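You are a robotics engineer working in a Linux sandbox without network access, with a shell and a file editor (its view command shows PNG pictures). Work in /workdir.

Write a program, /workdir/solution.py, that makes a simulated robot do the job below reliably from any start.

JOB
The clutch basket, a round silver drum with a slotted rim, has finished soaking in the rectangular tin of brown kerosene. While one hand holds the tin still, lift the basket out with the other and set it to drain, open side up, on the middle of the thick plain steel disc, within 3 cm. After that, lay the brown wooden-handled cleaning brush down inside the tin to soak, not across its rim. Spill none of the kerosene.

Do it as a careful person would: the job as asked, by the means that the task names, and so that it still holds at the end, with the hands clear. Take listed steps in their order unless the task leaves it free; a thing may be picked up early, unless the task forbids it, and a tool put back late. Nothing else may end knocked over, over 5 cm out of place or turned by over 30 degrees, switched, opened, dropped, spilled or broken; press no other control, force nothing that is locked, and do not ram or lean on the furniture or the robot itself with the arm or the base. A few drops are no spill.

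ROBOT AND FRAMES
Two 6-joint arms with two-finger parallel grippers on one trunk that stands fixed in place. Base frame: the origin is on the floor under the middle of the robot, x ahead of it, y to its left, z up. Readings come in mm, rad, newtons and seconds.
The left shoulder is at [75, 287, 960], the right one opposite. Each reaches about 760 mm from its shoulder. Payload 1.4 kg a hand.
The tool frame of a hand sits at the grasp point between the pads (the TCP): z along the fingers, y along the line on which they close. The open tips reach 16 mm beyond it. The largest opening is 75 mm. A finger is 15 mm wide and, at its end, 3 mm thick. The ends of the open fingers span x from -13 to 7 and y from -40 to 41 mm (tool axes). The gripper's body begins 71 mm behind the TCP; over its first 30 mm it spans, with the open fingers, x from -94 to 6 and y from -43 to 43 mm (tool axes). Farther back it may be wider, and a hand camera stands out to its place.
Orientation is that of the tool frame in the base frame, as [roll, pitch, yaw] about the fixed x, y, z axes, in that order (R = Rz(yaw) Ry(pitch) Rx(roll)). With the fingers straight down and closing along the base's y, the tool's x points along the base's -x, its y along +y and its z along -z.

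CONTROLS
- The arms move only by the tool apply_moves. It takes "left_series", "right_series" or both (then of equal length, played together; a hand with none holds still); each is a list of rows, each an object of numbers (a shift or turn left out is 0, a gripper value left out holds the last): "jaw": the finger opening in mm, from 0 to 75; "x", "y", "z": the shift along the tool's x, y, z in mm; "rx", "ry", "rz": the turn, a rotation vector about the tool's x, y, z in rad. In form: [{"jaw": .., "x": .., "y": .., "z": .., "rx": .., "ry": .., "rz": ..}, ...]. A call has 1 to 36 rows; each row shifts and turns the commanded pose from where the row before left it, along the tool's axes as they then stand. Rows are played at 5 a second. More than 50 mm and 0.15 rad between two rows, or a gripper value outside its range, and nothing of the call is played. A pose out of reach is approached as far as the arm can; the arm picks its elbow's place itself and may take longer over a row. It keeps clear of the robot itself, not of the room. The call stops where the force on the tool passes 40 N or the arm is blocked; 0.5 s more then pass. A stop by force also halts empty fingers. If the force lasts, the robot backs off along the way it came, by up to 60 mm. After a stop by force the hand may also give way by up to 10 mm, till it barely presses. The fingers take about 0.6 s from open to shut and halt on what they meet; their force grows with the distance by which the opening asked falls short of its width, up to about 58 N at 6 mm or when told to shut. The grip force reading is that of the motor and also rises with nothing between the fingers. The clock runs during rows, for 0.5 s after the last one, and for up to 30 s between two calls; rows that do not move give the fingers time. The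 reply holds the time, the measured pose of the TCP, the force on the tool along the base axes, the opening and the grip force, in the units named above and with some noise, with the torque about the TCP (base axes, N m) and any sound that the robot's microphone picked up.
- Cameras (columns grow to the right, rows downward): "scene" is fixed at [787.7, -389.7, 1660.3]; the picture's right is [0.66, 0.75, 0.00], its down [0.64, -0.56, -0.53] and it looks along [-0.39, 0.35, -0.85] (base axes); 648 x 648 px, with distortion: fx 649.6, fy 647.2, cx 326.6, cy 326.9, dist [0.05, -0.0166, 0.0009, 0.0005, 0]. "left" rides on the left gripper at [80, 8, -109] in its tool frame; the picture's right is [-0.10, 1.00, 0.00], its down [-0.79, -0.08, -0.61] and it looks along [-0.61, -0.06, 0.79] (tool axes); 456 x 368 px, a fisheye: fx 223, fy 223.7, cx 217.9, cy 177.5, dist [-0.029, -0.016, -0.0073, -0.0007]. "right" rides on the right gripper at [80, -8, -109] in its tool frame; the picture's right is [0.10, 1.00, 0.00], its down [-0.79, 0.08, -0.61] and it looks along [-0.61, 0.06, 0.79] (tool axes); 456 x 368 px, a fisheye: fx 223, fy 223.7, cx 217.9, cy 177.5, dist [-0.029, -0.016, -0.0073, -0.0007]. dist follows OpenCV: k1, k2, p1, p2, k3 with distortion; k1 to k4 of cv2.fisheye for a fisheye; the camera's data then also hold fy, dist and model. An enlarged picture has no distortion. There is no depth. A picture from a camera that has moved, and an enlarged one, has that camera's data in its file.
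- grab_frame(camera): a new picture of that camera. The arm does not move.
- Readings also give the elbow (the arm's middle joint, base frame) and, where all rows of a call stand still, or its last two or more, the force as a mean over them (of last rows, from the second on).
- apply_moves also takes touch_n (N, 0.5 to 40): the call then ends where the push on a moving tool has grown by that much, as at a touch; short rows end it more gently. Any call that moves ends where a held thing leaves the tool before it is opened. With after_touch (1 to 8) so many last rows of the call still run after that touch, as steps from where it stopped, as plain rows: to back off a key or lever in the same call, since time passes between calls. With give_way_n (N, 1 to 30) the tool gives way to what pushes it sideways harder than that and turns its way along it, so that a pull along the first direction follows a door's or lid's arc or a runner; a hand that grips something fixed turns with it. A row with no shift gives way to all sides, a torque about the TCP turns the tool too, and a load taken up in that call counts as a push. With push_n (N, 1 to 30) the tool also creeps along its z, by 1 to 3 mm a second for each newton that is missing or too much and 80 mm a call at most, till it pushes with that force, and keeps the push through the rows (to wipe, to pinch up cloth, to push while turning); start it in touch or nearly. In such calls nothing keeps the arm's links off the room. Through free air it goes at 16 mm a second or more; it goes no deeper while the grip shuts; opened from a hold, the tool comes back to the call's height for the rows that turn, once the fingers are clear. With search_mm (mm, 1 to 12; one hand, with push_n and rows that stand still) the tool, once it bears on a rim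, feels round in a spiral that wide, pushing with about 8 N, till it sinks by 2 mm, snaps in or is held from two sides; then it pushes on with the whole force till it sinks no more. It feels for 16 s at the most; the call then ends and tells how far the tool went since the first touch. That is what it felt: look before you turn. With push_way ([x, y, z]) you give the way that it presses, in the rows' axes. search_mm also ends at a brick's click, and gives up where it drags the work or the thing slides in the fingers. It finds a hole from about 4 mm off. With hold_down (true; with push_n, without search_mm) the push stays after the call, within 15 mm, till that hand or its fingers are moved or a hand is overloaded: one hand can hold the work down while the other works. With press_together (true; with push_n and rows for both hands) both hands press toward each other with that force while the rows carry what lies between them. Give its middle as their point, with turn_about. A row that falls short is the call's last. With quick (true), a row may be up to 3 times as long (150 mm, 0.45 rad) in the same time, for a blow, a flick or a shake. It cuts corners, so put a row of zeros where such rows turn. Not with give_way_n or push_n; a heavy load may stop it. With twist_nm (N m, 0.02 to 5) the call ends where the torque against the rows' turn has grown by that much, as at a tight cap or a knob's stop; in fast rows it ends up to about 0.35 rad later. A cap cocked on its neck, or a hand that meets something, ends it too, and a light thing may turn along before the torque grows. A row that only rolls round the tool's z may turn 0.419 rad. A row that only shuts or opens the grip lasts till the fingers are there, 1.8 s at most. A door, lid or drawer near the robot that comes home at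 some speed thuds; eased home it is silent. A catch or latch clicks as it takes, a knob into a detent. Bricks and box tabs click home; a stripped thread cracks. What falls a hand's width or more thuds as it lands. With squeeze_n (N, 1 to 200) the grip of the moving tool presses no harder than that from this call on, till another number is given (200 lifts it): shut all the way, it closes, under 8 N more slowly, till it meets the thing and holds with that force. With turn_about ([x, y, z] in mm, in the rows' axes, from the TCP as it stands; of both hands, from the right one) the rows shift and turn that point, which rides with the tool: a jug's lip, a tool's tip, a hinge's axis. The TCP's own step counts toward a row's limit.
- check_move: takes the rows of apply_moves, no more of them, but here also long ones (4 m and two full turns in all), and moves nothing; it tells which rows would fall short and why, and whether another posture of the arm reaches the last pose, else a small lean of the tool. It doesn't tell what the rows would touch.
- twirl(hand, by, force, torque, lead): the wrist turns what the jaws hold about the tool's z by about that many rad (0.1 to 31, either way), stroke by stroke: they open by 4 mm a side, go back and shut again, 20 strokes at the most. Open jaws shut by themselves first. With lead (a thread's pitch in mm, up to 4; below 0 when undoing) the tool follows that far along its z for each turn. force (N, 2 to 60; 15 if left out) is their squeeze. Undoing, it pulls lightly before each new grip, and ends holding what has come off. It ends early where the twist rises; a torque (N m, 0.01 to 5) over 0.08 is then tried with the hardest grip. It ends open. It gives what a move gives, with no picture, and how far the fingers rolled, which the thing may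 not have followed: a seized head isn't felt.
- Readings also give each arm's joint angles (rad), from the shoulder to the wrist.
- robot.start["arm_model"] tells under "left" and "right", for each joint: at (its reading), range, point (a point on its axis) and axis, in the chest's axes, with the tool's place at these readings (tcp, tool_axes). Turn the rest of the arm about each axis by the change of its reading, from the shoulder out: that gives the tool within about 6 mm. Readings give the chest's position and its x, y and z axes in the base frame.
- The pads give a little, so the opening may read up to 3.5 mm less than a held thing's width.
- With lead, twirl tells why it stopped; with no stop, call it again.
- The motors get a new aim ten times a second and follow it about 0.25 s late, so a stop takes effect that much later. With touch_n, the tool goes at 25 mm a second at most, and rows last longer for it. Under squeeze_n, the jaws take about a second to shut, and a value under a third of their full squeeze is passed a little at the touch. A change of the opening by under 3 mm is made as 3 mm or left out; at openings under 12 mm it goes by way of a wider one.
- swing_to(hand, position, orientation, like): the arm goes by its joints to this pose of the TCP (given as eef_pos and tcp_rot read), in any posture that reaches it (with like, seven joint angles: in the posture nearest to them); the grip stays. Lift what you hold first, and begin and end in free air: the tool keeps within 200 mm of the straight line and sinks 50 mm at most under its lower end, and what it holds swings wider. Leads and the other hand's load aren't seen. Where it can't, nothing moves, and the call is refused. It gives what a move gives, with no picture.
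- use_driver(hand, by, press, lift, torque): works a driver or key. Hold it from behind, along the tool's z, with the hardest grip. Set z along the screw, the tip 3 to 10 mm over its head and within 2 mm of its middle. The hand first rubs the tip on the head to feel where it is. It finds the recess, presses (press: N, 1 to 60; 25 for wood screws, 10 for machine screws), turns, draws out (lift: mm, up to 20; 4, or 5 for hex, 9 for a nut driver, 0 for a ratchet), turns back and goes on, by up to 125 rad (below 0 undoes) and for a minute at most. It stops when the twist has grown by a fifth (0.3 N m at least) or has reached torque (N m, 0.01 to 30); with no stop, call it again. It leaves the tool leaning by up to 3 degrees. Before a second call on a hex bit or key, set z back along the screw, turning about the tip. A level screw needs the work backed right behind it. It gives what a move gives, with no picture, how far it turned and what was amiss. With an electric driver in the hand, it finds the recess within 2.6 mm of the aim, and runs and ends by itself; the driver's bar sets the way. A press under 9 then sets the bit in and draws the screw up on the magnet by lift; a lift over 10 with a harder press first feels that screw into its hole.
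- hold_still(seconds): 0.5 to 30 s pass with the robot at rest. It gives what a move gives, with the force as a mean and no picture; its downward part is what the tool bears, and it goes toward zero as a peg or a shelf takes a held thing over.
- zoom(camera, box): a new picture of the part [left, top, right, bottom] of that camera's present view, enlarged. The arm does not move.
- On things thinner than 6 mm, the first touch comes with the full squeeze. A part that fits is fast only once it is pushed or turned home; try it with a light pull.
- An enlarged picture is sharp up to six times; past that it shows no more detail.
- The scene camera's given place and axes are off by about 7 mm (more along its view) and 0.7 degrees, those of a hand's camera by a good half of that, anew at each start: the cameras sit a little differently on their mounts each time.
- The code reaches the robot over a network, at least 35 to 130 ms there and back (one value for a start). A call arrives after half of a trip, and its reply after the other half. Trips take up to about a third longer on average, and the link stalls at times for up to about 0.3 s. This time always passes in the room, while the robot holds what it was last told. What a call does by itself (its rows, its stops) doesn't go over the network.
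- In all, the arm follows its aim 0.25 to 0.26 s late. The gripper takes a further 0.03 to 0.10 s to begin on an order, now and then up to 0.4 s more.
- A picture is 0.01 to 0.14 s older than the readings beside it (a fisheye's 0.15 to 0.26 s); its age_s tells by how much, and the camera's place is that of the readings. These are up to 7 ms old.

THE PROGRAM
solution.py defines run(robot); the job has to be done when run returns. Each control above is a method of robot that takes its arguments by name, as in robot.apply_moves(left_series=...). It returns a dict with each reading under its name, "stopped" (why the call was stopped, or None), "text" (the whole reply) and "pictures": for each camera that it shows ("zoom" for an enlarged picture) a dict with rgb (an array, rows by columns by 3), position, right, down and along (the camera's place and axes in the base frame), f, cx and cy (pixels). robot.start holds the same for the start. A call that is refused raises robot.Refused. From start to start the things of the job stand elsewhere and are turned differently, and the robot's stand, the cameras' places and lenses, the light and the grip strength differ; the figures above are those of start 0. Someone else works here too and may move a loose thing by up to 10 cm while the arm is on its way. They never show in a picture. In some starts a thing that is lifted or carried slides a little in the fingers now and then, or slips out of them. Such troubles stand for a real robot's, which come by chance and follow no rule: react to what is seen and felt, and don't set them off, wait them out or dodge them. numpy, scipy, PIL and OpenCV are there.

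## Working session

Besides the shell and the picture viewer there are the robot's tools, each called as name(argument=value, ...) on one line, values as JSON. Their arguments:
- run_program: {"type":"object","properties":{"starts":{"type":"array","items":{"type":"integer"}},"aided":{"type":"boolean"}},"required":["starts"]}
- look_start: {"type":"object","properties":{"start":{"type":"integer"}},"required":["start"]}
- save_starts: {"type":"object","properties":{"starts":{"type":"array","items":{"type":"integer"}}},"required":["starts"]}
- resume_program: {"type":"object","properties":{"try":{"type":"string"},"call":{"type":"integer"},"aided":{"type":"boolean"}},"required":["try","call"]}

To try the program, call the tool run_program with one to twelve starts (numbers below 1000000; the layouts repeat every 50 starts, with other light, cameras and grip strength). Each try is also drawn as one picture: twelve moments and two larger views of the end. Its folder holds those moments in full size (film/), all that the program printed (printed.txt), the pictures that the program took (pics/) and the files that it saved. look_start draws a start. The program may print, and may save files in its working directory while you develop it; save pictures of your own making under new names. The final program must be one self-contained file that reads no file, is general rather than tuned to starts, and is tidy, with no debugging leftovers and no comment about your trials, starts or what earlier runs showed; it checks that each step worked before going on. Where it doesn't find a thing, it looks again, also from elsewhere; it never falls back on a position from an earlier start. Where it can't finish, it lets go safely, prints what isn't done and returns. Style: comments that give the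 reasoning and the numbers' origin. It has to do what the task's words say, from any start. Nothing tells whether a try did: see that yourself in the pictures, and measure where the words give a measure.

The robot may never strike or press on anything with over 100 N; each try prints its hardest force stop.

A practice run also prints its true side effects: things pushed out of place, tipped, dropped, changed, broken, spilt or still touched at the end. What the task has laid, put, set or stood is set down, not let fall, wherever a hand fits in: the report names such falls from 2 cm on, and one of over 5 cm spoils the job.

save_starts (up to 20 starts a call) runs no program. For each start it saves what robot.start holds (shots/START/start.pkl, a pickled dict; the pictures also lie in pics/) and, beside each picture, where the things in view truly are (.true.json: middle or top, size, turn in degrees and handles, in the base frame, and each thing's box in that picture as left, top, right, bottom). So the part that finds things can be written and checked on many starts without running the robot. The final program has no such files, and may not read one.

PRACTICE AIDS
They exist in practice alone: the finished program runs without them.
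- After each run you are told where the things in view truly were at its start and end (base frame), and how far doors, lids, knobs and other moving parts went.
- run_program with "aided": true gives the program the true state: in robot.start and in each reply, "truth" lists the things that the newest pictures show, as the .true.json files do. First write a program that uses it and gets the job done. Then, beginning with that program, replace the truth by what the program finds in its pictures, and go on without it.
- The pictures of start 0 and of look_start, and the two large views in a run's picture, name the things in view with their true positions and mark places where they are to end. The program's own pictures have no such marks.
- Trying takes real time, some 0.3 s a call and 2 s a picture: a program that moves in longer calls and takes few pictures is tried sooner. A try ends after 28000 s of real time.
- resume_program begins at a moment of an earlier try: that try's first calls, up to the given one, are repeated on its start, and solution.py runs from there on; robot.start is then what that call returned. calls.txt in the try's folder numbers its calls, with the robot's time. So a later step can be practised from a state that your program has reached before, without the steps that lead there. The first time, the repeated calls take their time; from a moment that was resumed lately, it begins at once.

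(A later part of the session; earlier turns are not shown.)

```bash
cd /workdir && wc -l src/*.py && cat src/40_job.py
```

```text
  167 src/10_geometry.py
  407 src/20_vision.py
  342 src/30_hand.py
  551 src/40_job.py
 1467 total

# ------------------------------------------------------------------------------- planning

# Openings in mm. The tin's wall and the tabs are under 5 mm thick and the handle is 22 mm wide,
# which leaves 12 mm or more on each side; inside the tin the fingers only just let go.
WALL_OPENING, TAB_OPENING, HANDLE_OPENING, TIN_OPENING = 40, 30, 56, 30
BRUSH_DIP = 10                          # degrees; its head is then 35 mm lower than its end


def choose(hand, options, former=None, loyalty=0):
    """The first pose of the best option (merit, pose, later poses) that the hand can follow.

    Merits count like mm of room. A stretched arm costs up to 10, and each time that the hand
    was blocked at such a pose 3. The former choice gains by the loyalty, so that the hand does
    not waver between two that are about as good.
    """
    def rank(option):
        merit, pose = option[:2]
        same = loyalty and apart(pose, former) < 8 and angle(pose, former) < 4
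        blocks = sum(apart(pose, other) < 25 and angle(pose, other) < 8 for other in hand.blocked)
        return merit + loyalty * same - 3 * blocks
    best, best_merit = None, -np.inf
    eases = {}                          # many options share a pose, which is tried only once
    for merit, (_, first, *later) in sorted(((rank(option), option) for option in options),
                                            key=lambda ranked: -ranked[0]):
        if merit <= best_merit:
            break
        ease = 1.0
        for pose in (first, *later):
            if ease > 0 and id(pose) not in eases:
                eases[id(pose)] = hand.ease(pose)
                if pose is first and eases[id(pose)] > 0 and not hand.ease(hand.over(pose)):
                    eases[id(pose)] = 0.0
            ease = min(ease, eases.get(id(pose), 0.0))
        if ease > 0 and merit - 10 * (1 - ease) > best_merit:
            best, best_merit = first, merit - 10 * (1 - ease)
    if best is None:
        raise OutOfReach(f"the {hand.name} hand does not reach that far")
    return best


def wall_grasps(tin):
    """Pinches of the tin's left wall, 26 mm deep.

    Set 50 mm short of the wall's middle and tilted by about 37 degrees, the gripper's body
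    stays 15 mm from the rising basket.
    """
    quarters = round(-heading(tin) / 90)
    wall = tin @ turn(z=90 * quarters) @ shift(-50, TIN_HALF[(quarters + 1) % 2], -10)
    return [(-abs(tilt - 37), wall @ pointing(tilt), raised(wall, 50) @ pointing(tilt))
            for tilt in range(25, 50, 3)]


def tab_pinches(basket, tin):
    """Pinches of one tab of the rim, fingertips on the basket's floor.

    The basket is wider than the jaws open, so it hangs from one side and only a deep grip
    keeps it level. The less the hand is tilted, the better its camera sees into the tin.
    """
    options = []
    for tab, facing, tilt in itertools.product(TAB_ANGLES, (90, -90), range(26, 57, 3)):
        pose = (basket @ turn(z=tab) @ shift(np.mean(TAB_RADII), 0, -TAB_HEIGHT) @ turn(z=facing)
                @ standing(tilt))
        room = room_round(pose, TAB_OPENING, tin) if abs(azimuth(pose)) < 80 else 0
        if room > 2:
            # Room counts twice up to 8 mm, which is twice what the cameras get wrong.
            merit = min(room, 8) + min(room, 12) - 0.2 * lean(pose) - 0.03 * abs(azimuth(pose))
            options.append((merit, pose))
    return options


def basket_grasps(basket, disc, tin, other_tool):
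    """Those pinches that pass the other hand, with a way to the disc."""
    options, (*_, halfway, top) = [], way_out(basket, tin)
    for merit, pose in tab_pinches(basket, tin):
        held = inverse(pose) @ basket
        above, lifted = shift(*35 * basket[:3, 2]) @ pose, halfway @ inverse(held)
        if min(room_between(pose, other_tool), room_between(lifted, other_tool)) > 20:
            # The scene camera may have seen the disc up to 25 mm too near.
            for farther in (0, 25):
                ends = disc_placings(top @ inverse(held), held, shift(farther) @ disc, tin)
                options += [(merit + farther / 5, pose, above, lifted, *end) for _, *end in ends]
    return options


def way_out(basket, tin):
    """Poses that take the basket up, level and clear of everything.

    It leaves the tin near the middle. The first steps are short: the arm sags as it takes
    the weight and has to learn it.
    """
    end = levelled(basket)
    end[2, 3] = CLEAR_Z + 6
    if beside_tin(tin, basket[:3, 3])[0] < 0:
        end[:2, 3] = tin[:2, 3] - (2, 6)
    way = []
    for part in (0.1, 0.25, 0.5, 0.75, 1):
        way.append(between(basket, end, part))
        way[-1][:2, 3] = between(basket, end, min(2 * part, 1))[:2, 3]
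    return way


def disc_placings(tool, held, disc, tin):
    """Tool poses that stand the held basket on the middle of the disc, the less turned the better.

    The soft wrist swings 5 mm forward as the disc takes the weight, so they lie that far back.
    """
    on_disc = shift(*disc[:3, 3]) @ turn(z=heading(tool @ held)) @ shift(z=BASKET_HEIGHT)
    options = []
    for yaw in range(-60, 61, 20):
        pose = on_disc @ turn(z=yaw) @ inverse(held)
        pose = shift(*-5 * radial(azimuth(pose))) @ pose
        if room_round(pose, TAB_OPENING, tin) > 10:
            options.append((-0.2 * abs(yaw), pose, raised(pose, 50)))
    return options


def tin_placings(held, tin):
    """Ways into the tin for the held brush, the roomier the better; each begins at its entry.

    The brush (204 mm) goes into the tin (166 x 205 mm inside) only near a diagonal. It is held
    head down and ends with its bristles 6 mm from a corner's walls and 3 mm over the floor.
    The hand's camera has to see the tin: tilted by over 40 degrees it would look past it, and
    a brush that points back at it would hide it.
    """
    if held[0, 0] > 0:
        return []
    inside, underside = TIN_HALF - 1.3, BRUSH_OUTLINE - (0, 0, BRUSH_HEIGHT)
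    options = []
    for yaw, mirror, end in itertools.product((55, 58, 61), (1, -1), (0, 180)):
        slope = turn(z=end + mirror * yaw) @ turn(y=BRUSH_DIP)
        corner, outline = np.sign(slope[:2, 0]), place(slope, underside)
        toward_corner = outline[:, :2] * corner
        berth = shift(*corner * (inside - 6 - toward_corner.max(0)),
                      TIN_FLOOR + 3 - TIN_HEIGHT - outline[:, 2].min())
        pose = tin @ berth @ slope @ inverse(held)
        room = room_round(pose, TIN_OPENING, tin)
        if room > 1 and abs(azimuth(pose)) < 100 and lean(pose) < 40:
            handle_gap = (2 * inside - 6 - np.ptp(toward_corner, axis=0)).min()
            entry = shift(*-way_in(pose @ held).sum(0)) @ pose
            options.append((min(room, 8) + 0.7 * handle_gap, entry, raised(entry, 55), pose))
    return options


def way_in(brush):
    """The three shifts that take the dipped brush from its entry into its berth.

    It enters well short of the corner, where only its head is below the rim. Going forward
    then takes the handle's end over the near wall, so each end has all of the slack in turn.
    The bristles may have met the corner by then and would jam there, so it draws back a little.
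    """
    along = radial(heading(brush))
    return np.array([28 * along, -5 * along, (0, 0, -49)])


def bench_placings(held, tin):
    """Tool poses that lay the brush down left of the tin, turned for a grasp that fits into it.

    That is 480 mm ahead, where the wrist turns farthest either way. All rank below the tin.
    """
    options = []
    for y, yaw in itertools.product((260, 330), range(-115, -30, 15)):
        pose = shift(480, tin[1, 3] + y, BENCH_Z + BRUSH_HEIGHT) @ turn(z=yaw) @ inverse(held)
        room = room_round(pose, HANDLE_OPENING, tin)
        if abs(azimuth(pose)) < 120 and room > 0:
            options.append((-0.1 * abs(yaw + 55) - 0.02 * y + 2 * min(room - 15, 0), pose))
    return options


def handle_grasps(brush, tin):
    """Grasps across the brush's handle, with a way into the tin or else to a better place.

    Only a hand that faces along the brush, with the right tilt, gets down into the tin. The
    hand may come at the handle askew where it must: the closing jaws turn the light brush.
    """
    options, tilts = [], (8, 14, 20, 26, 31, 36, 41, 47)
    for x, facing, tilt in itertools.product((-30, -40, -50, -20), (0, 180), tilts):
        spot, tool = shift(x, 0, -BRUSH_HEIGHT), turn(z=facing) @ standing(tilt)
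        held = inverse(spot @ tool)
        ends = tin_placings(held, tin) + bench_placings(held, tin)
        for skew in (0, -15, 15, -30, 30, -40, 40):
            pose = brush @ spot @ turn(z=skew) @ tool
            swings_free = skew == 0 or tin_gap(tin, place(pose @ held, BRUSH_OUTLINE)).min() > 15
            if (abs(azimuth(pose)) < 120 and swings_free
                    and room_round(pose, HANDLE_OPENING, tin) > 4):
                # The handle is widest at -30 mm, and the camera sees the brush best at 26 degrees.
                merit = -0.015 * skew ** 2 - 0.05 * abs(x + 30) - 0.007 * (tilt - 26) ** 2
                merit += 0.4 * min(room_to_tub(pose, HANDLE_OPENING, tin), 35)
                options += [(merit + end_merit, pose, *end) for end_merit, *end in ends]
    return options


# -------------------------------------------------------------------------------- the job

class Job:
    """The left hand holds the tin and lays the brush in; the right hand moves the basket."""

    def __init__(self, robot):
        self.robot = robot
        self.left, self.right = Hand(robot, "left"), Hand(robot, "right")
        self.tin, self.basket, self.disc, self.brush = job_things()

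    # Looking

    def picture(self, camera):
        return self.robot.grab_frame(camera=camera)["pictures"][camera]

    def view(self, hand, picture):
        """The view of a hand's camera, less what the thing in its fingers hides."""
        view = View(picture, hand)
        if hand.carried:
            view.hide(place(hand.pose @ hand.held, hand.carried.bulk))
        return view

    def spot(self, thing, view, area):
        if thing is not self.tin:
            return thing.spot(view, area, self.tin.pose)
        drained = self.basket.pose is not None and not self.at_tin(self.basket)
        thing.shape = tin_shape(KEROSENE_DEPTH - drained * KEROSENE_DROP)
        return thing.spot(view, area, None)

    def at_tin(self, thing):
        return beside_tin(self.tin.pose, thing.pose[:3, 3])[0] < 0

    def recognise(self, hand, thing, picture):
        """Seek a thing up to 130 mm from where it was last seen: someone may have moved it."""
        view, area = self.view(hand, picture), around(thing.pose, 130)
        sighting = self.spot(thing, view, area)
        if thing is self.tin and sighting.merit < 0.55 and view.doubt is not hand.FIRST_DOUBT:
            # A middling fit can have one side on a wrong edge, handed on from look to look.
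            view.doubt = hand.FIRST_DOUBT
            afresh = self.spot(thing, view, area)
            if afresh.merit > 0.6:          # with that much freedom, wrong fits reach 0.57
                sighting = afresh
        if sighting.merit > thing.sure:
            hand.correct(sighting.tool)
            thing.pose = sighting.pose
        return sighting.merit > thing.sure

    def glance(self, hand, thing):
        """Whether a thing is seen in a new picture; with it, the hand's own error is seen."""
        picture = self.picture(hand.name)
        if hand.carried:
            self.see_held(hand, picture)
        if thing is not self.tin and self.at_tin(thing):
            self.recognise(hand, self.tin, picture)     # its wide rim shows that error best
        return self.recognise(hand, thing, picture)

    def look(self, hand, thing):
        """See a thing anew from close by, else from farther back and from the hand's own side."""
        here = hand.pose
        seen = self.glance(hand, thing)
        for back, aside in ((70, 0), (30, 110)):
            away = shift(*-back * radial(azimuth(here))) @ shift(0, hand.side * aside, 40)
            other = hand.over(away @ hand.over(here))
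            if not seen and hand.ease(other):
                hand.doubt = 0.7 * hand.FIRST_DOUBT
                hand.travel(other, within=np.inf)
                seen = self.glance(hand, thing)
        thing.lost = not seen
        if thing.lost:
            raise Trouble(f"the {thing.name} is not where it was seen")
        if apart(hand.pose, here) > 25:
            hand.travel(here)

    def see_held(self, hand, picture):
        """Measure how the carried thing lies: it can slide along the pads and swivel on them."""
        def fit_at(along):
            lying = hand.pose @ hand.held @ shift(along)
            return fit(view, hand.carried.shape, lying, spread(), self.tin.pose, 40)
        view, axes = View(picture, hand), hand.pose[:3, :3]
        view.doubt = block_diag(axes, axes) * [5, 3, 5, *np.radians([1.5, 4, 1.5])]
        sighting, sure = fit_at(0), 0.25        # low, as the fingers hide half of it
        if sighting.merit < sure and hand.carried is self.brush:
            sighting = best_of(map(fit_at, range(-45, 46, 15)))     # anywhere along its handle
        if sighting.merit > sure:
            hand.held = inverse(sighting.tool) @ sighting.pose

    def survey(self, hand):
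        """Views of the bench: from the scene camera, then with the hand at other places."""
        yield View(self.picture("scene"))
        for x, y, z in ((330, 330, 1000), (330, 100, 1000), (450, 100, 930), (470, 350, 930)):
            hand.travel(shift(x, hand.side * y, z) @ pointing(5), within=np.inf)
            yield self.view(hand, self.picture(hand.name))
            yield View(self.picture("scene"))

    def need(self, hand, *things):
        """Look all over the bench for those things that are not yet found, or lost."""
        for thing in things:
            if thing.lost:
                sightings = (self.spot(thing, view, WORK_AREA) for view in self.survey(hand))
                seen = next((seen for seen in sightings if seen.merit > thing.sure), None)
                if seen is None:
                    raise Trouble(f"the {thing.name} is nowhere to be seen")
                thing.pose, thing.lost = seen.pose, False

    # Moving

    def come_over(self, hand, thing, plan):
        """Come down toward a planned pose at a thing, looking at each stage; returns the pose.

        Each look gives a new plan. If that differs by much, the hand starts again from above.
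        """
        goal, stage = choose(hand, plan()), 0
        for looks in range(1, 9):
            viewpoints, before = hand.viewpoints(goal), thing.pose
            hand.travel(viewpoints[stage])
            self.look(hand, thing)
            former, moved_along = goal, thing.pose @ inverse(before) @ goal
            goal = choose(hand, plan(), moved_along, loyalty=3 * looks)
            stage = 0 if apart(goal, former) > 15 or angle(goal, former) > 8 else stage + 1
            if stage == len(viewpoints):
                return goal
        raise Trouble(f"the {thing.name} is seen somewhere else at each look")

    def pick(self, hand, thing, grasp, widest, feel):
        """Grip just above what the fingertips feel under them: the height seen is 4 mm unsure.

        Both things are held far from their middle, so it takes the full squeeze.
        """
        up, thing.handled = thing.pose[:3, 2], True
        if lean(thing.pose) > 10:
            hand.lower(shift(*35 * up) @ grasp)
        hand.lower(shift(*6 * up) @ grasp)
        if feel:
            grasp = raised(grasp, hand.touch_down(grasp) + 1)
        hand.step_to(grasp, 40)
        hand.grip(200, widest)
        hand.carried, hand.held = thing, inverse(hand.pose) @ thing.pose
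        hand.way_back = [grasp]

    def let_go(self, hand, opening):
        """Open, and draw back to see how the thing has come to rest."""
        thing = hand.carried
        thing.pose = hand.pose @ hand.held
        hand.release(opening)
        hand.move(raised(hand.pose, 40), 60)        # straight up while among walls or tabs
        hand.move(hand.over(hand.pose), 80, within=5)
        self.look(hand, thing)

    def set_down(self, hand, goal, opening):
        hand.lower(raised(goal, 30))
        with contextlib.suppress(Trouble):      # what has slid down in the fingers touches early
            hand.lower(raised(goal, 10))
        hand.touch_down(goal)
        self.let_go(hand, opening)

    def put_back(self, hand):
        """Return the carried thing by the way that it was lifted."""
        hand.travel(hand.way_back[0])
        for pose in hand.way_back[1:-1]:
            hand.lower(pose)
        self.set_down(hand, hand.way_back[-1], TAB_OPENING)

    # The basket

    def hold_tin(self):
        hand = self.left
        self.need(hand, self.tin)
        hand.jaws(WALL_OPENING)
        grasp = self.come_over(hand, self.tin, lambda: wall_grasps(self.tin.pose))
        hand.lower(grasp)
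        hand.grip(20, widest=9)             # 20 N hold the thin wall without bending it
        return True

    def basket_on_disc(self):
        basket, disc = self.basket.pose, self.disc.pose
        # 20 mm, as 10 of the 30 mm allowed are kept for what the cameras get wrong.
        return apart(basket, disc) < 20 and abs(basket[2, 3] - disc[2, 3] - BASKET_HEIGHT) < 8

    def centre_basket(self):
        """A basket that has fallen against the right wall leaves no room for a finger there.

        The left hand slides it back by its free side.
        """
        hand, basket = self.left, self.basket
        self.leave_tin()
        self.need(hand, basket)
        hand.jaws(TAB_OPENING)
        grasp = self.come_over(hand, basket, lambda: tab_pinches(basket.pose, self.tin.pose))
        self.pick(hand, basket, grasp, widest=10, feel=lean(basket.pose) < 10)
        with contextlib.suppress(Trouble):      # however far it gets, it stays in the tin
            hand.move(shift(*self.tin.pose[:2, 3] - basket.pose[:2, 3]) @ grasp, 30, within=5)
        self.let_go(hand, TAB_OPENING)
        return apart(basket.pose, self.tin.pose) < 15

    def lift_basket(self):
        hand, basket = self.right, self.basket
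        self.need(hand, self.disc, basket)
        if self.at_tin(basket) and not self.left.shut:
            self.achieve(self.left, self.hold_tin, tries=4)
        hand.jaws(TAB_OPENING)
        try:
            grasp = self.come_over(hand, basket, lambda: basket_grasps(
                basket.pose, self.disc.pose, self.tin.pose, self.left.pose))
        except OutOfReach:
            if not self.at_tin(basket) or apart(basket.pose, self.tin.pose) < 10:
                raise
            self.clear(hand)
            self.achieve(self.left, self.centre_basket, tries=3)
            return
        if self.basket_on_disc():
            return
        # A basket that leans after a fall would slide away under a touch.
        self.pick(hand, basket, grasp, widest=10, feel=lean(basket.pose) < 10)
        *way, top = [pose @ inverse(hand.held) for pose in way_out(basket.pose, self.tin.pose)]
        for pose in (*way, hand.over(top, 0)):
            hand.move(pose, 60, within=4)
            hand.way_back.insert(0, pose)
        if self.at_tin(basket):
            self.robot.hold_still(seconds=2)        # the kerosene runs off into the tin

    def drain_basket(self):
        hand, disc = self.right, self.disc
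        if not hand.carried:
            self.lift_basket()
        if hand.carried:
            self.need(hand, disc)
            goal = self.come_over(hand, disc, lambda: disc_placings(
                hand.pose, hand.held, disc.pose, self.tin.pose))
            self.set_down(hand, goal, TAB_OPENING)
            # The basket hides a disc that is right under it. One that was moved at the last
            # moment shows beside it, and is within 50 mm if it still bears the basket.
            view = View(self.picture(hand.name), hand)
            view.hide(place(self.basket.pose, self.basket.bulk))
            sighting = self.spot(disc, view, around(self.basket.pose, 50))
            if sighting.merit > disc.sure:
                disc.pose = sighting.pose
        return self.basket_on_disc()

    def leave_tin(self):
        hand = self.left
        hand.release(WALL_OPENING)
        hand.move(hand.over(hand.pose), 80, within=5)
        hand.anchor()
        self.need(hand, self.tin)
        self.look(hand, self.tin)
        return True

    # The brush

    def brush_in_tin(self):
        """Whether both ends of the brush are inside the walls and well below the rim."""
        ends = place(self.brush.pose, [(HANDLE_PROFILE[0, 0], 0, 0), (FERRULE_PROFILE[1, 0], 0, 0)])
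        level, height = beside_tin(self.tin.pose, ends)
        return level.max() < 10 and height.max() < -15

    def lift_brush(self):
        hand, brush = self.left, self.brush
        hand.jaws(HANDLE_OPENING)
        grasp = self.come_over(hand, brush, lambda: handle_grasps(brush.pose, self.tin.pose))
        if self.brush_in_tin():
            return
        self.pick(hand, brush, grasp, widest=32, feel=brush.pose[2, 3] < BENCH_Z + 20)
        # The jaws have turned the handle straight and drawn it into their middle.
        skew = (azimuth(hand.pose) - heading(brush.pose) + 90) % 180 - 90
        gripped = shift(inverse(hand.held)[0, 3])
        hand.held = hand.held @ gripped @ turn(z=skew) @ inverse(gripped)
        hand.held[1, 3] = 0
        hand.move(hand.over(hand.way_back[0]), 80, within=5)
        hand.way_back.insert(0, hand.pose)
        self.see_held(hand, self.picture(hand.name))

    def lay_brush(self):
        """Into the tin; if this grasp does not allow that, onto the bench to be taken anew."""
        hand, tin = self.left, self.tin
        try:
            entry = self.come_over(hand, tin, lambda: tin_placings(hand.held, tin.pose))
        except OutOfReach:
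            goal = choose(hand, bench_placings(hand.held, tin.pose))
            hand.travel(hand.over(goal))
            self.set_down(hand, goal, HANDLE_OPENING)
            return
        forward, back, down = way_in(entry @ hand.held)
        hand.lower(entry)
        hand.step_to(shift(*forward) @ entry, 30)
        came = forward * (difference(entry, hand.pose)[:3] @ forward) / (forward @ forward)
        hand.step_to(shift(*came + back) @ entry, 30)
        hand.lower(shift(*came + back + down) @ entry)
        self.let_go(hand, TIN_OPENING)

    def soak_brush(self):
        hand = self.left
        self.need(hand, self.tin)
        if not hand.carried:
            self.need(hand, self.brush)
            if not self.brush_in_tin():
                self.lift_brush()
        if hand.carried:
            self.lay_brush()
        return self.brush_in_tin()

    # Trying, and giving up

    def achieve(self, hand, step, tries):
        """Repeat a step till it reports its goal met; each try goes on from how things are."""
        reason = "it did not end where it should"
        for _ in range(tries):
            try:
                if step():
                    return
            except Trouble as trouble:
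                reason = str(trouble)
                print(f"Trying again: {reason}")
                self.back_off(hand)
                if hand.carried and isinstance(trouble, OutOfReach):
                    with contextlib.suppress(Trouble):
                        self.put_back(hand)         # so that it can be grasped another way
        raise Trouble(reason)

    def back_off(self, hand):
        """Rise clear, keeping what is still carried. What has slipped out lies about below."""
        dropped = None if hand.grips() else hand.carried
        with contextlib.suppress(Trouble):
            if dropped:
                dropped.pose = hand.pose @ hand.held
            if dropped or hand.shut and not hand.carried:
                hand.release(min(hand.opening + 25, 75))
            hand.move(hand.over(hand.pose), 80, within=8)
            hand.anchor()
        if dropped:
            with contextlib.suppress(Trouble):
                self.look(hand, dropped)

    def clear(self, hand):
        """Put back what is still carried, let go, and take the hand out of the way."""
        with contextlib.suppress(Trouble):
            if hand.carried:
                self.put_back(hand)
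        with contextlib.suppress(Trouble):
            if hand.shut:
                hand.release(WALL_OPENING)
            hand.travel(shift(300, hand.side * 220, 1010) @ pointing(15), within=np.inf)


def run(robot):
    job = Job(robot)
    left_to_do = "the basket is not on the disc and the brush is not in the tin"
    try:
        job.need(job.left, job.tin, job.brush)
        job.need(job.right, job.disc, job.basket)
        job.achieve(job.right, job.drain_basket, tries=18)
        left_to_do = "the brush is not in the tin"
        job.clear(job.right)
        job.achieve(job.left, job.leave_tin, tries=3)
        job.achieve(job.left, job.soak_brush, tries=12)
        print("Done: the basket drains on the disc and the brush soaks in the tin.")
    except Exception as trouble:            # whatever it is, the hands have to let go safely
        print(f"Not done: {left_to_do} ({trouble}).")
        job.clear(job.right)
    job.clear(job.left)
```

```bash
cd /workdir && cat src/30_hand.py
```

```text
# ----------------------------------------------------------------------------------- arms

class Hand:
    """One arm with its gripper and camera. Poses going in and out are true poses.

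    The motors' readings are some mm and degrees off; the camera measures that error (see
    correct), and the hand takes it into account. The soft joints trail their command by their
    friction and their load, so each joint is commanded that far ahead.
    """

    JOINTS = [0, 1, 3, 4, 5, 6]             # the third of the seven readings is not a joint
    # About 80 % of how far each joint trails in free motion: falling short is mended by one
    # more step the same way, while overshooting means crossing the whole dead band again.
    FRICTION = np.radians([0.15, 0.6, 0.35, 0.35, 0.28, 0.28])
    MOST_LOAD = 0.14                        # rad; about twice what the basket weighs the wrist down
    FIRST_DOUBT = spread(10, 12, 6, 4.5)    # the readings are off by up to 25 mm and 10 degrees
    # rad: the elbow at full stretch, and the bends that leave 4 and 25 mm of reach in hand.
    ELBOW_STRETCHED, ELBOW_TIGHT, ELBOW_EASY = 0.27, 0.45, 0.85

    def __init__(self, robot, name):
        self.robot, self.name = robot, name
        self.side = 1 if name == "left" else -1
        start, model = robot.start, robot.start["arm_model"][name]
        chest = shift(*start["chest position"])
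        chest[:3, :3] = np.transpose(start["chest axes"])
        self.model_angles = np.array(model["at"])[self.JOINTS]
        self.limits = np.array(model["range"])[self.JOINTS].T + [[0.01], [-0.01]]
        self.limits[0, 2] = self.ELBOW_STRETCHED
        self.pivots = place(chest, model["point"])[self.JOINTS]
        self.axes = (np.array(model["axis"]) @ chest[:3, :3].T)[self.JOINTS]
        tool = shift(*model["tcp"])
        tool[:3, :3] = Rotation.from_matrix(np.transpose(model["tool_axes"])).as_matrix()
        self.model_tool = chest @ tool
        self.offset = np.zeros(3)           # true minus read position, base axes
        self.twist = np.zeros(3)            # the same for the orientation, by wrist joint
        self.doubt = self.FIRST_DOUBT       # how far the true pose may still be off
        self.load = np.zeros(6)             # how far gravity holds each joint off its command
        self.idle_load = self.load          # the same with empty fingers
        self.shut = False
        self.carried = None                 # the thing in the fingers
        self.held = np.eye(4)               # its pose in the tool frame
        self.way_back = []                  # poses that lead back to where it was taken from
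        self.blocked = []                   # poses that it did not get down to
        self.take_readings(start)
        self.command = self.read

    def take_readings(self, reply):
        self.read = shift(*reply[self.name + "_eef_pos"])
        self.read[:3, :3] = Rotation.from_euler("xyz", reply[self.name + "_tcp_rot"]).as_matrix()
        self.opening = reply[self.name + "_opening"]
        seed = np.array(reply[self.name + "_joint angles"])[self.JOINTS]
        self.angles = self.solve(self.read, seed)[0]

    def wrist_axes(self, pose):
        """The wrist turns across the arm's plane, along the fingers, and square to both."""
        across = np.cross((0, 0, 1), pose[:3, 3] - self.pivots[0])
        across /= np.linalg.norm(across)
        return np.c_[across, pose[:3, 2], np.cross(across, pose[:3, 2])]

    def error(self, read):
        return np.r_[self.offset, self.wrist_axes(read) @ self.twist]

    @property
    def pose(self):
        return nudge(self.read, self.error(self.read), self.read[:3, 3])

    def correct(self, true_pose):
        error = difference(self.read, true_pose)
        self.offset, self.twist = error[:3], np.linalg.solve(self.wrist_axes(self.read), error[3:])
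        self.doubt = spread(2, 4, 1, 1)     # what a change of posture or load adds again

    def as_read(self, pose):
        roughly = nudge(pose, -self.error(pose), pose[:3, 3])
        return nudge(pose, -self.error(roughly), pose[:3, 3])

    def forward(self, angles):
        """Tool pose at these joint angles, and its Jacobian."""
        link, pivots, axes = np.eye(4), [], []
        for pivot, axis, angle in zip(self.pivots, self.axes, angles - self.model_angles):
            pivots.append(place(link, pivot))
            axes.append(link[:3, :3] @ axis)
            joint = spin(axis * angle)
            joint[:3, 3] = pivot - joint[:3, :3] @ pivot
            link = link @ joint
        tool = link @ self.model_tool
        return tool, np.c_[np.cross(axes, tool[:3, 3] - pivots), axes].T

    def solve(self, pose, angles):
        """Joint angles for a pose as read, by damped least squares, and the mm they miss it by."""
        weights = np.array([1, 1, 1, 200, 200, 200.0])      # a turn counts at the hand's length
        for _ in range(25):
            tool, jacobian = self.forward(angles)
            error = difference(tool, pose) * weights
            if np.linalg.norm(error) < 0.1:
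                break
            jacobian = jacobian * weights[:, None]
            step = np.linalg.solve(jacobian.T @ jacobian + 20 * np.eye(6), jacobian.T @ error)
            angles = np.clip(angles + step / max(1, np.abs(step).max() / 0.5), *self.limits)
        return angles, np.linalg.norm(error)

    def ease(self, pose):
        """1 for a pose that leaves room for corrections, falling to 0 as the arm is stretched.

        It is 0, too, where a joint is within 5 degrees of its stop.
        """
        angles, short = self.solve(self.as_read(pose), self.model_angles)
        spare = min((angles - self.limits[0]).min(), (self.limits[1] - angles).min())
        if short > 1 or spare < np.radians(5):
            return 0.0
        return np.interp(angles[2], (self.ELBOW_TIGHT, self.ELBOW_EASY), (0, 1))

    def over(self, pose, height=None):
        """A pose raised, by default clear of all things, and drawn back if the arm is too short."""
        height = max(0.0, CLEAR_Z - pose[2, 3]) if height is None else height
        most = 0.4 * (pose[2, 3] + height - BENCH_Z)        # less where things are near
        return max((shift(-back, 0, height) @ pose for back in np.linspace(0, most, 5)),
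                   key=lambda above: min(self.ease(above), 0.6))

    def viewpoints(self, pose):
        """Poses from which to look at the place of a grasp or a placing, on the way down to it.

        What is carried hides the place when it is any nearer. An empty hand first stays 45 mm
        short, so that the near side of the thing is in the picture. It looks again lower down,
        with its camera still 55 mm above the tin's rim, so that it sees in.
        """
        clear = CLEAR_Z - pose[2, 3]
        if self.carried:
            return [self.over(pose, max(55.0, clear))]
        low = max(40.0, BENCH_Z + TIN_HEIGHT + 55 - place(pose, CAMERA)[2])
        high = [self.over(shift(*-short * radial(azimuth(pose))) @ pose, max(low + 40, clear))
                for short in (45, 0)]
        return [max(high, key=lambda above: min(self.ease(above), 0.3)), self.over(pose, low)]

    def play(self, rows, **options):
        try:
            reply = self.robot.apply_moves(**{self.name + "_series": rows}, **options)
        except self.robot.Refused as refusal:
            raise Trouble(f"a move of the {self.name} hand was refused: {refusal}")
        self.take_readings(reply)
        stop = reply["stopped"] or "out of reach" in reply["text"] and "out of reach"
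        if stop:
            self.command = self.read        # either makes the measured pose the commanded one
            raise Trouble(f"the {self.name} hand stopped short: {stop}")

    def drive(self, goal, speed):
        """Take the command to a goal along a straight line, easing in and out."""
        start, way = self.command, difference(self.command, goal)
        # Five rows a second; easing makes the middle rows 1.5 times the mean, hence 0.095 rad
        # to stay under the limit of 0.15.
        count = int(max(np.linalg.norm(way[:3]) * 5 / speed, np.linalg.norm(way[3:]) / 0.095)) + 1
        parts = np.arange(count + 1) / count
        poses = [between(start, goal, part) for part in parts ** 2 * (3 - 2 * parts)]
        rows = []
        for a, b in zip(poses, poses[1:]):
            step = difference(a, b).reshape(2, 3) @ a[:3, :3]
            rows.append(dict(zip(("x", "y", "z", "rx", "ry", "rz"), map(float, step.ravel()))))
        rows.append({"x": 0.0})             # a still row lets the arm catch up before it is read
        for first in range(0, len(rows), 36):
            self.play(rows[first:first + 36])
        self.command = goal
        if self.carried and not self.grips():
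            raise Trouble(f"the {self.carried.name} has left the fingers")

    def step_to(self, pose, speed):
        """One move with each joint commanded ahead; returns how far the joints then trail."""
        goal, near = self.as_read(pose), self.angles
        for part in (0.25, 0.5, 0.75):
            near = self.solve(between(self.read, goal, part), near)[0]
        angles, short = self.solve(goal, near)
        if short > 10:
            raise OutOfReach(f"the {self.name} hand does not reach that far")
        way = np.clip((angles - near) / np.radians(0.03), -1, 1)
        aim = np.clip(angles + self.load + way * self.FRICTION, *self.limits)
        self.drive(self.forward(aim)[0], speed)
        return aim - self.angles

    def learn(self, lag):
        """In free air, what friction does not explain of a lag is load."""
        load = np.clip(self.load, lag - self.FRICTION, lag + self.FRICTION)
        self.load = np.clip(load, -self.MOST_LOAD, self.MOST_LOAD)

    def anchor(self):
        """Rise by 25 mm with a command that names the pose itself.

        Rows are steps from the commanded pose, and a stop of either arm resets that for both
        while they still sag. What it is then off by would pass for a load.
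        """
        goal = self.as_read(self.over(self.pose, 25))
        angles = self.solve(goal, self.angles)[0]
        with contextlib.suppress(self.robot.Refused):
            reply = self.robot.swing_to(
                hand=self.name, position=goal[:3, 3].tolist(),
                orientation=Rotation.from_matrix(goal[:3, :3]).as_euler("xyz").tolist(),
                like=np.insert(angles, 2, 0).tolist())
            self.take_readings(reply)
            self.command = self.read if reply["stopped"] else goal
            self.load = self.idle_load = np.zeros(6)
            self.learn(self.solve(self.command, angles)[0] - self.angles)

    def miss(self, pose):
        """Distance from a pose in mm; a turn counts as far as it moves the gripper's body."""
        return np.linalg.norm(difference(self.pose, pose) * [1, 1, 1, 100, 100, 100])

    def move(self, pose, speed=120, within=np.inf):
        """Go to a pose in free air, stepping again while it is missed by over `within` mm."""
        for _ in range(4):
            self.learn(self.step_to(pose, speed))
            if self.miss(pose) < within:
                return
        if self.miss(pose) > 12:
            raise Trouble(f"the {self.name} hand does not get to where it is sent")

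    def travel(self, pose, within=3):
        """Go up, across above everything on the bench, and down to a pose."""
        if apart(self.pose, pose) > 15 or angle(self.pose, pose) > 8:
            if self.pose[2, 3] < CLEAR_Z - 8:
                self.move(self.over(self.pose), within=8)
            swing = azimuth(pose) - azimuth(self.pose)
            if abs(swing) > 120:
                # The short way round might lead backward, through the wrist's stop.
                halfway = between(self.pose, self.over(pose), 0.5)
                halfway[:3, :3] = (turn(z=swing / 2) @ self.pose)[:3, :3]
                self.move(halfway)
            if pose[2, 3] < CLEAR_Z:
                self.move(self.over(pose))
        self.move(pose, within=within)
        if not self.carried:
            self.idle_load = self.load      # taken here, where the fingers rub on nothing

    def lower(self, pose):
        """Go down to a pose among things, in short steps, and stop if something is in the way.

        The arm gives about 0.4 N for each mm that it is held back: one step is 10 N at most.
        A second step to the same pose makes up for friction, but not for an obstacle.
        """
        def held_back():
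            return self.miss(raised(goal, min(self.pose[2, 3] - goal[2, 3], 0)))
        start = self.pose
        count = int(self.miss(pose) / 25) + 1
        for part in np.arange(1, count + 1) / count:
            goal, load = between(start, pose, part), self.load
            self.learn(self.step_to(goal, 60))
            if 9 < held_back() < 15:
                self.learn(self.step_to(goal, 60))
            if held_back() > 9:
                self.load = load
                self.blocked.append(pose)
                raise Trouble(f"something is in the way of the {self.name} hand")
        if self.miss(pose) > 3:
            self.move(pose, 60, within=3)

    def touch_down(self, pose):
        """Go on down past a pose till something bears the hand; returns its height over the pose.

        The force reading is blurred by friction, but a soft arm that stays behind its aim
        by 5 mm is touching, and with only some 2 N.
        """
        for below in np.arange(pose[2, 3] - self.pose[2, 3] + 8, 21, 4):
            self.step_to(raised(pose, -below), 40)
            height = self.pose[2, 3] - pose[2, 3]
            if height + below > 5:
                return height
        raise Trouble(f"the {self.name} hand feels nothing under it")

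    def jaws(self, opening, **options):
        self.play([{"jaw": float(opening)}, {"x": 0.0}], **options)

    def grips(self):
        """Shut on nothing the opening reads about 0; the thinnest thing held reads 3 mm."""
        return self.opening > 1.5

    def grip(self, force, widest):
        self.shut = True
        self.jaws(0, squeeze_n=force)
        if not self.grips() or self.opening > widest:
            raise Trouble(f"the {self.name} hand's grip missed (opening {self.opening:.0f} mm)")

    def release(self, opening):
        """Open. The lead for a load comes off first, or the freed hand would spring up."""
        if self.carried:
            self.carried, self.held, self.load = None, np.eye(4), self.idle_load
            self.step_to(self.pose, 40)
        self.jaws(opening)
        self.shut = False


@functools.lru_cache
def hand_spheres(opening):
    """The hand as spheres (x, y, z, radius) in the tool frame, for planning round the tin.

    The fingers are wedges: 3 mm thick at the tip and, as the hand camera shows them, 25 mm
    at the root. The camera is a 30 mm cube on a rod from the wrist.
    """
    spheres = []
    for z, back, thickness in ((14, -13, 3), (-5, -20, 6), (-25, -35, 11), (-46, -55, 18),
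                               (-67, -75, 25)):
        for x, y in itertools.product(np.linspace(back, 6, 4), (-1, 1)):
            spheres.append((x, y * (opening / 2 + thickness), z, 0))
    for x, y, z in itertools.product((-94, -44, 6), (-43, -20, 0, 20, 43), (-71, -86, -101)):
        spheres.append((x, y, z, 0))
    spheres += [(-44, 0, z, 36) for z in (-130, -170, -210)]
    spheres += [(x, 0, -109 - (80 - x) / 3, 8) for x in (0, 20, 40, 60)] + [(*CAMERA, 26)]
    return np.array(spheres, float)


def room_round(tool, opening, tin):
    """Least gap to the tin's walls as the hand comes straight down to a pose.

    All but the fingers must also stay above the bench and out of the kerosene.
    """
    spheres = hand_spheres(opening)
    middles, radii = place(tool, spheres[:, :3]), spheres[:, 3]
    fingers = spheres[:, 2] > -70
    side = fingers * np.sign(beside_tin(tin, tool[:3, 3])[0])       # both on the TCP's side
    to_walls = np.min([tin_gap(tin, middles + (0, 0, up), side) - radii for up in (0, 20, 40, 60)])
    ground = BENCH_Z + KEROSENE_DEPTH * (beside_tin(tin, middles)[0] < 0)
    return min(to_walls, (middles[:, 2] - radii - ground)[~fingers].min())


def room_to_tub(tool, opening, tin):
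    """Least gap to the bench's far left corner, which a wash tub, 150 mm high, takes up.

    The cameras seldom see it. It begins 50 mm beyond the tin's middle and 420 mm to its left,
    with a corner rounded by 40 mm.
    """
    spheres, rounding = hand_spheres(opening), 40
    corner = np.r_[tin[:2, 3] + (50, 420) + rounding, BENCH_Z + 150 - rounding]
    short = (corner - place(tool, spheres[:, :3])) * (1, 1, -1)
    return (np.linalg.norm(np.maximum(short, 0), axis=1) - spheres[:, 3]).min() - rounding


def room_between(tool, other_tool):
    """Least gap between two hands."""
    spheres = hand_spheres(30)
    gaps = place(tool, spheres[:, :3])[:, None] - place(other_tool, spheres[:, :3])
    return (np.linalg.norm(gaps, axis=2) - spheres[:, 3] - spheres[:, 3, None]).min()


def standing(tilt):
    """A tilted tool above the origin, with the lowest edge of its fingertips at height 0."""
    return raised(pointing(tilt), -place(pointing(tilt), [(-13, 0, 16), (7, 0, 16)])[:, 2].min())
```

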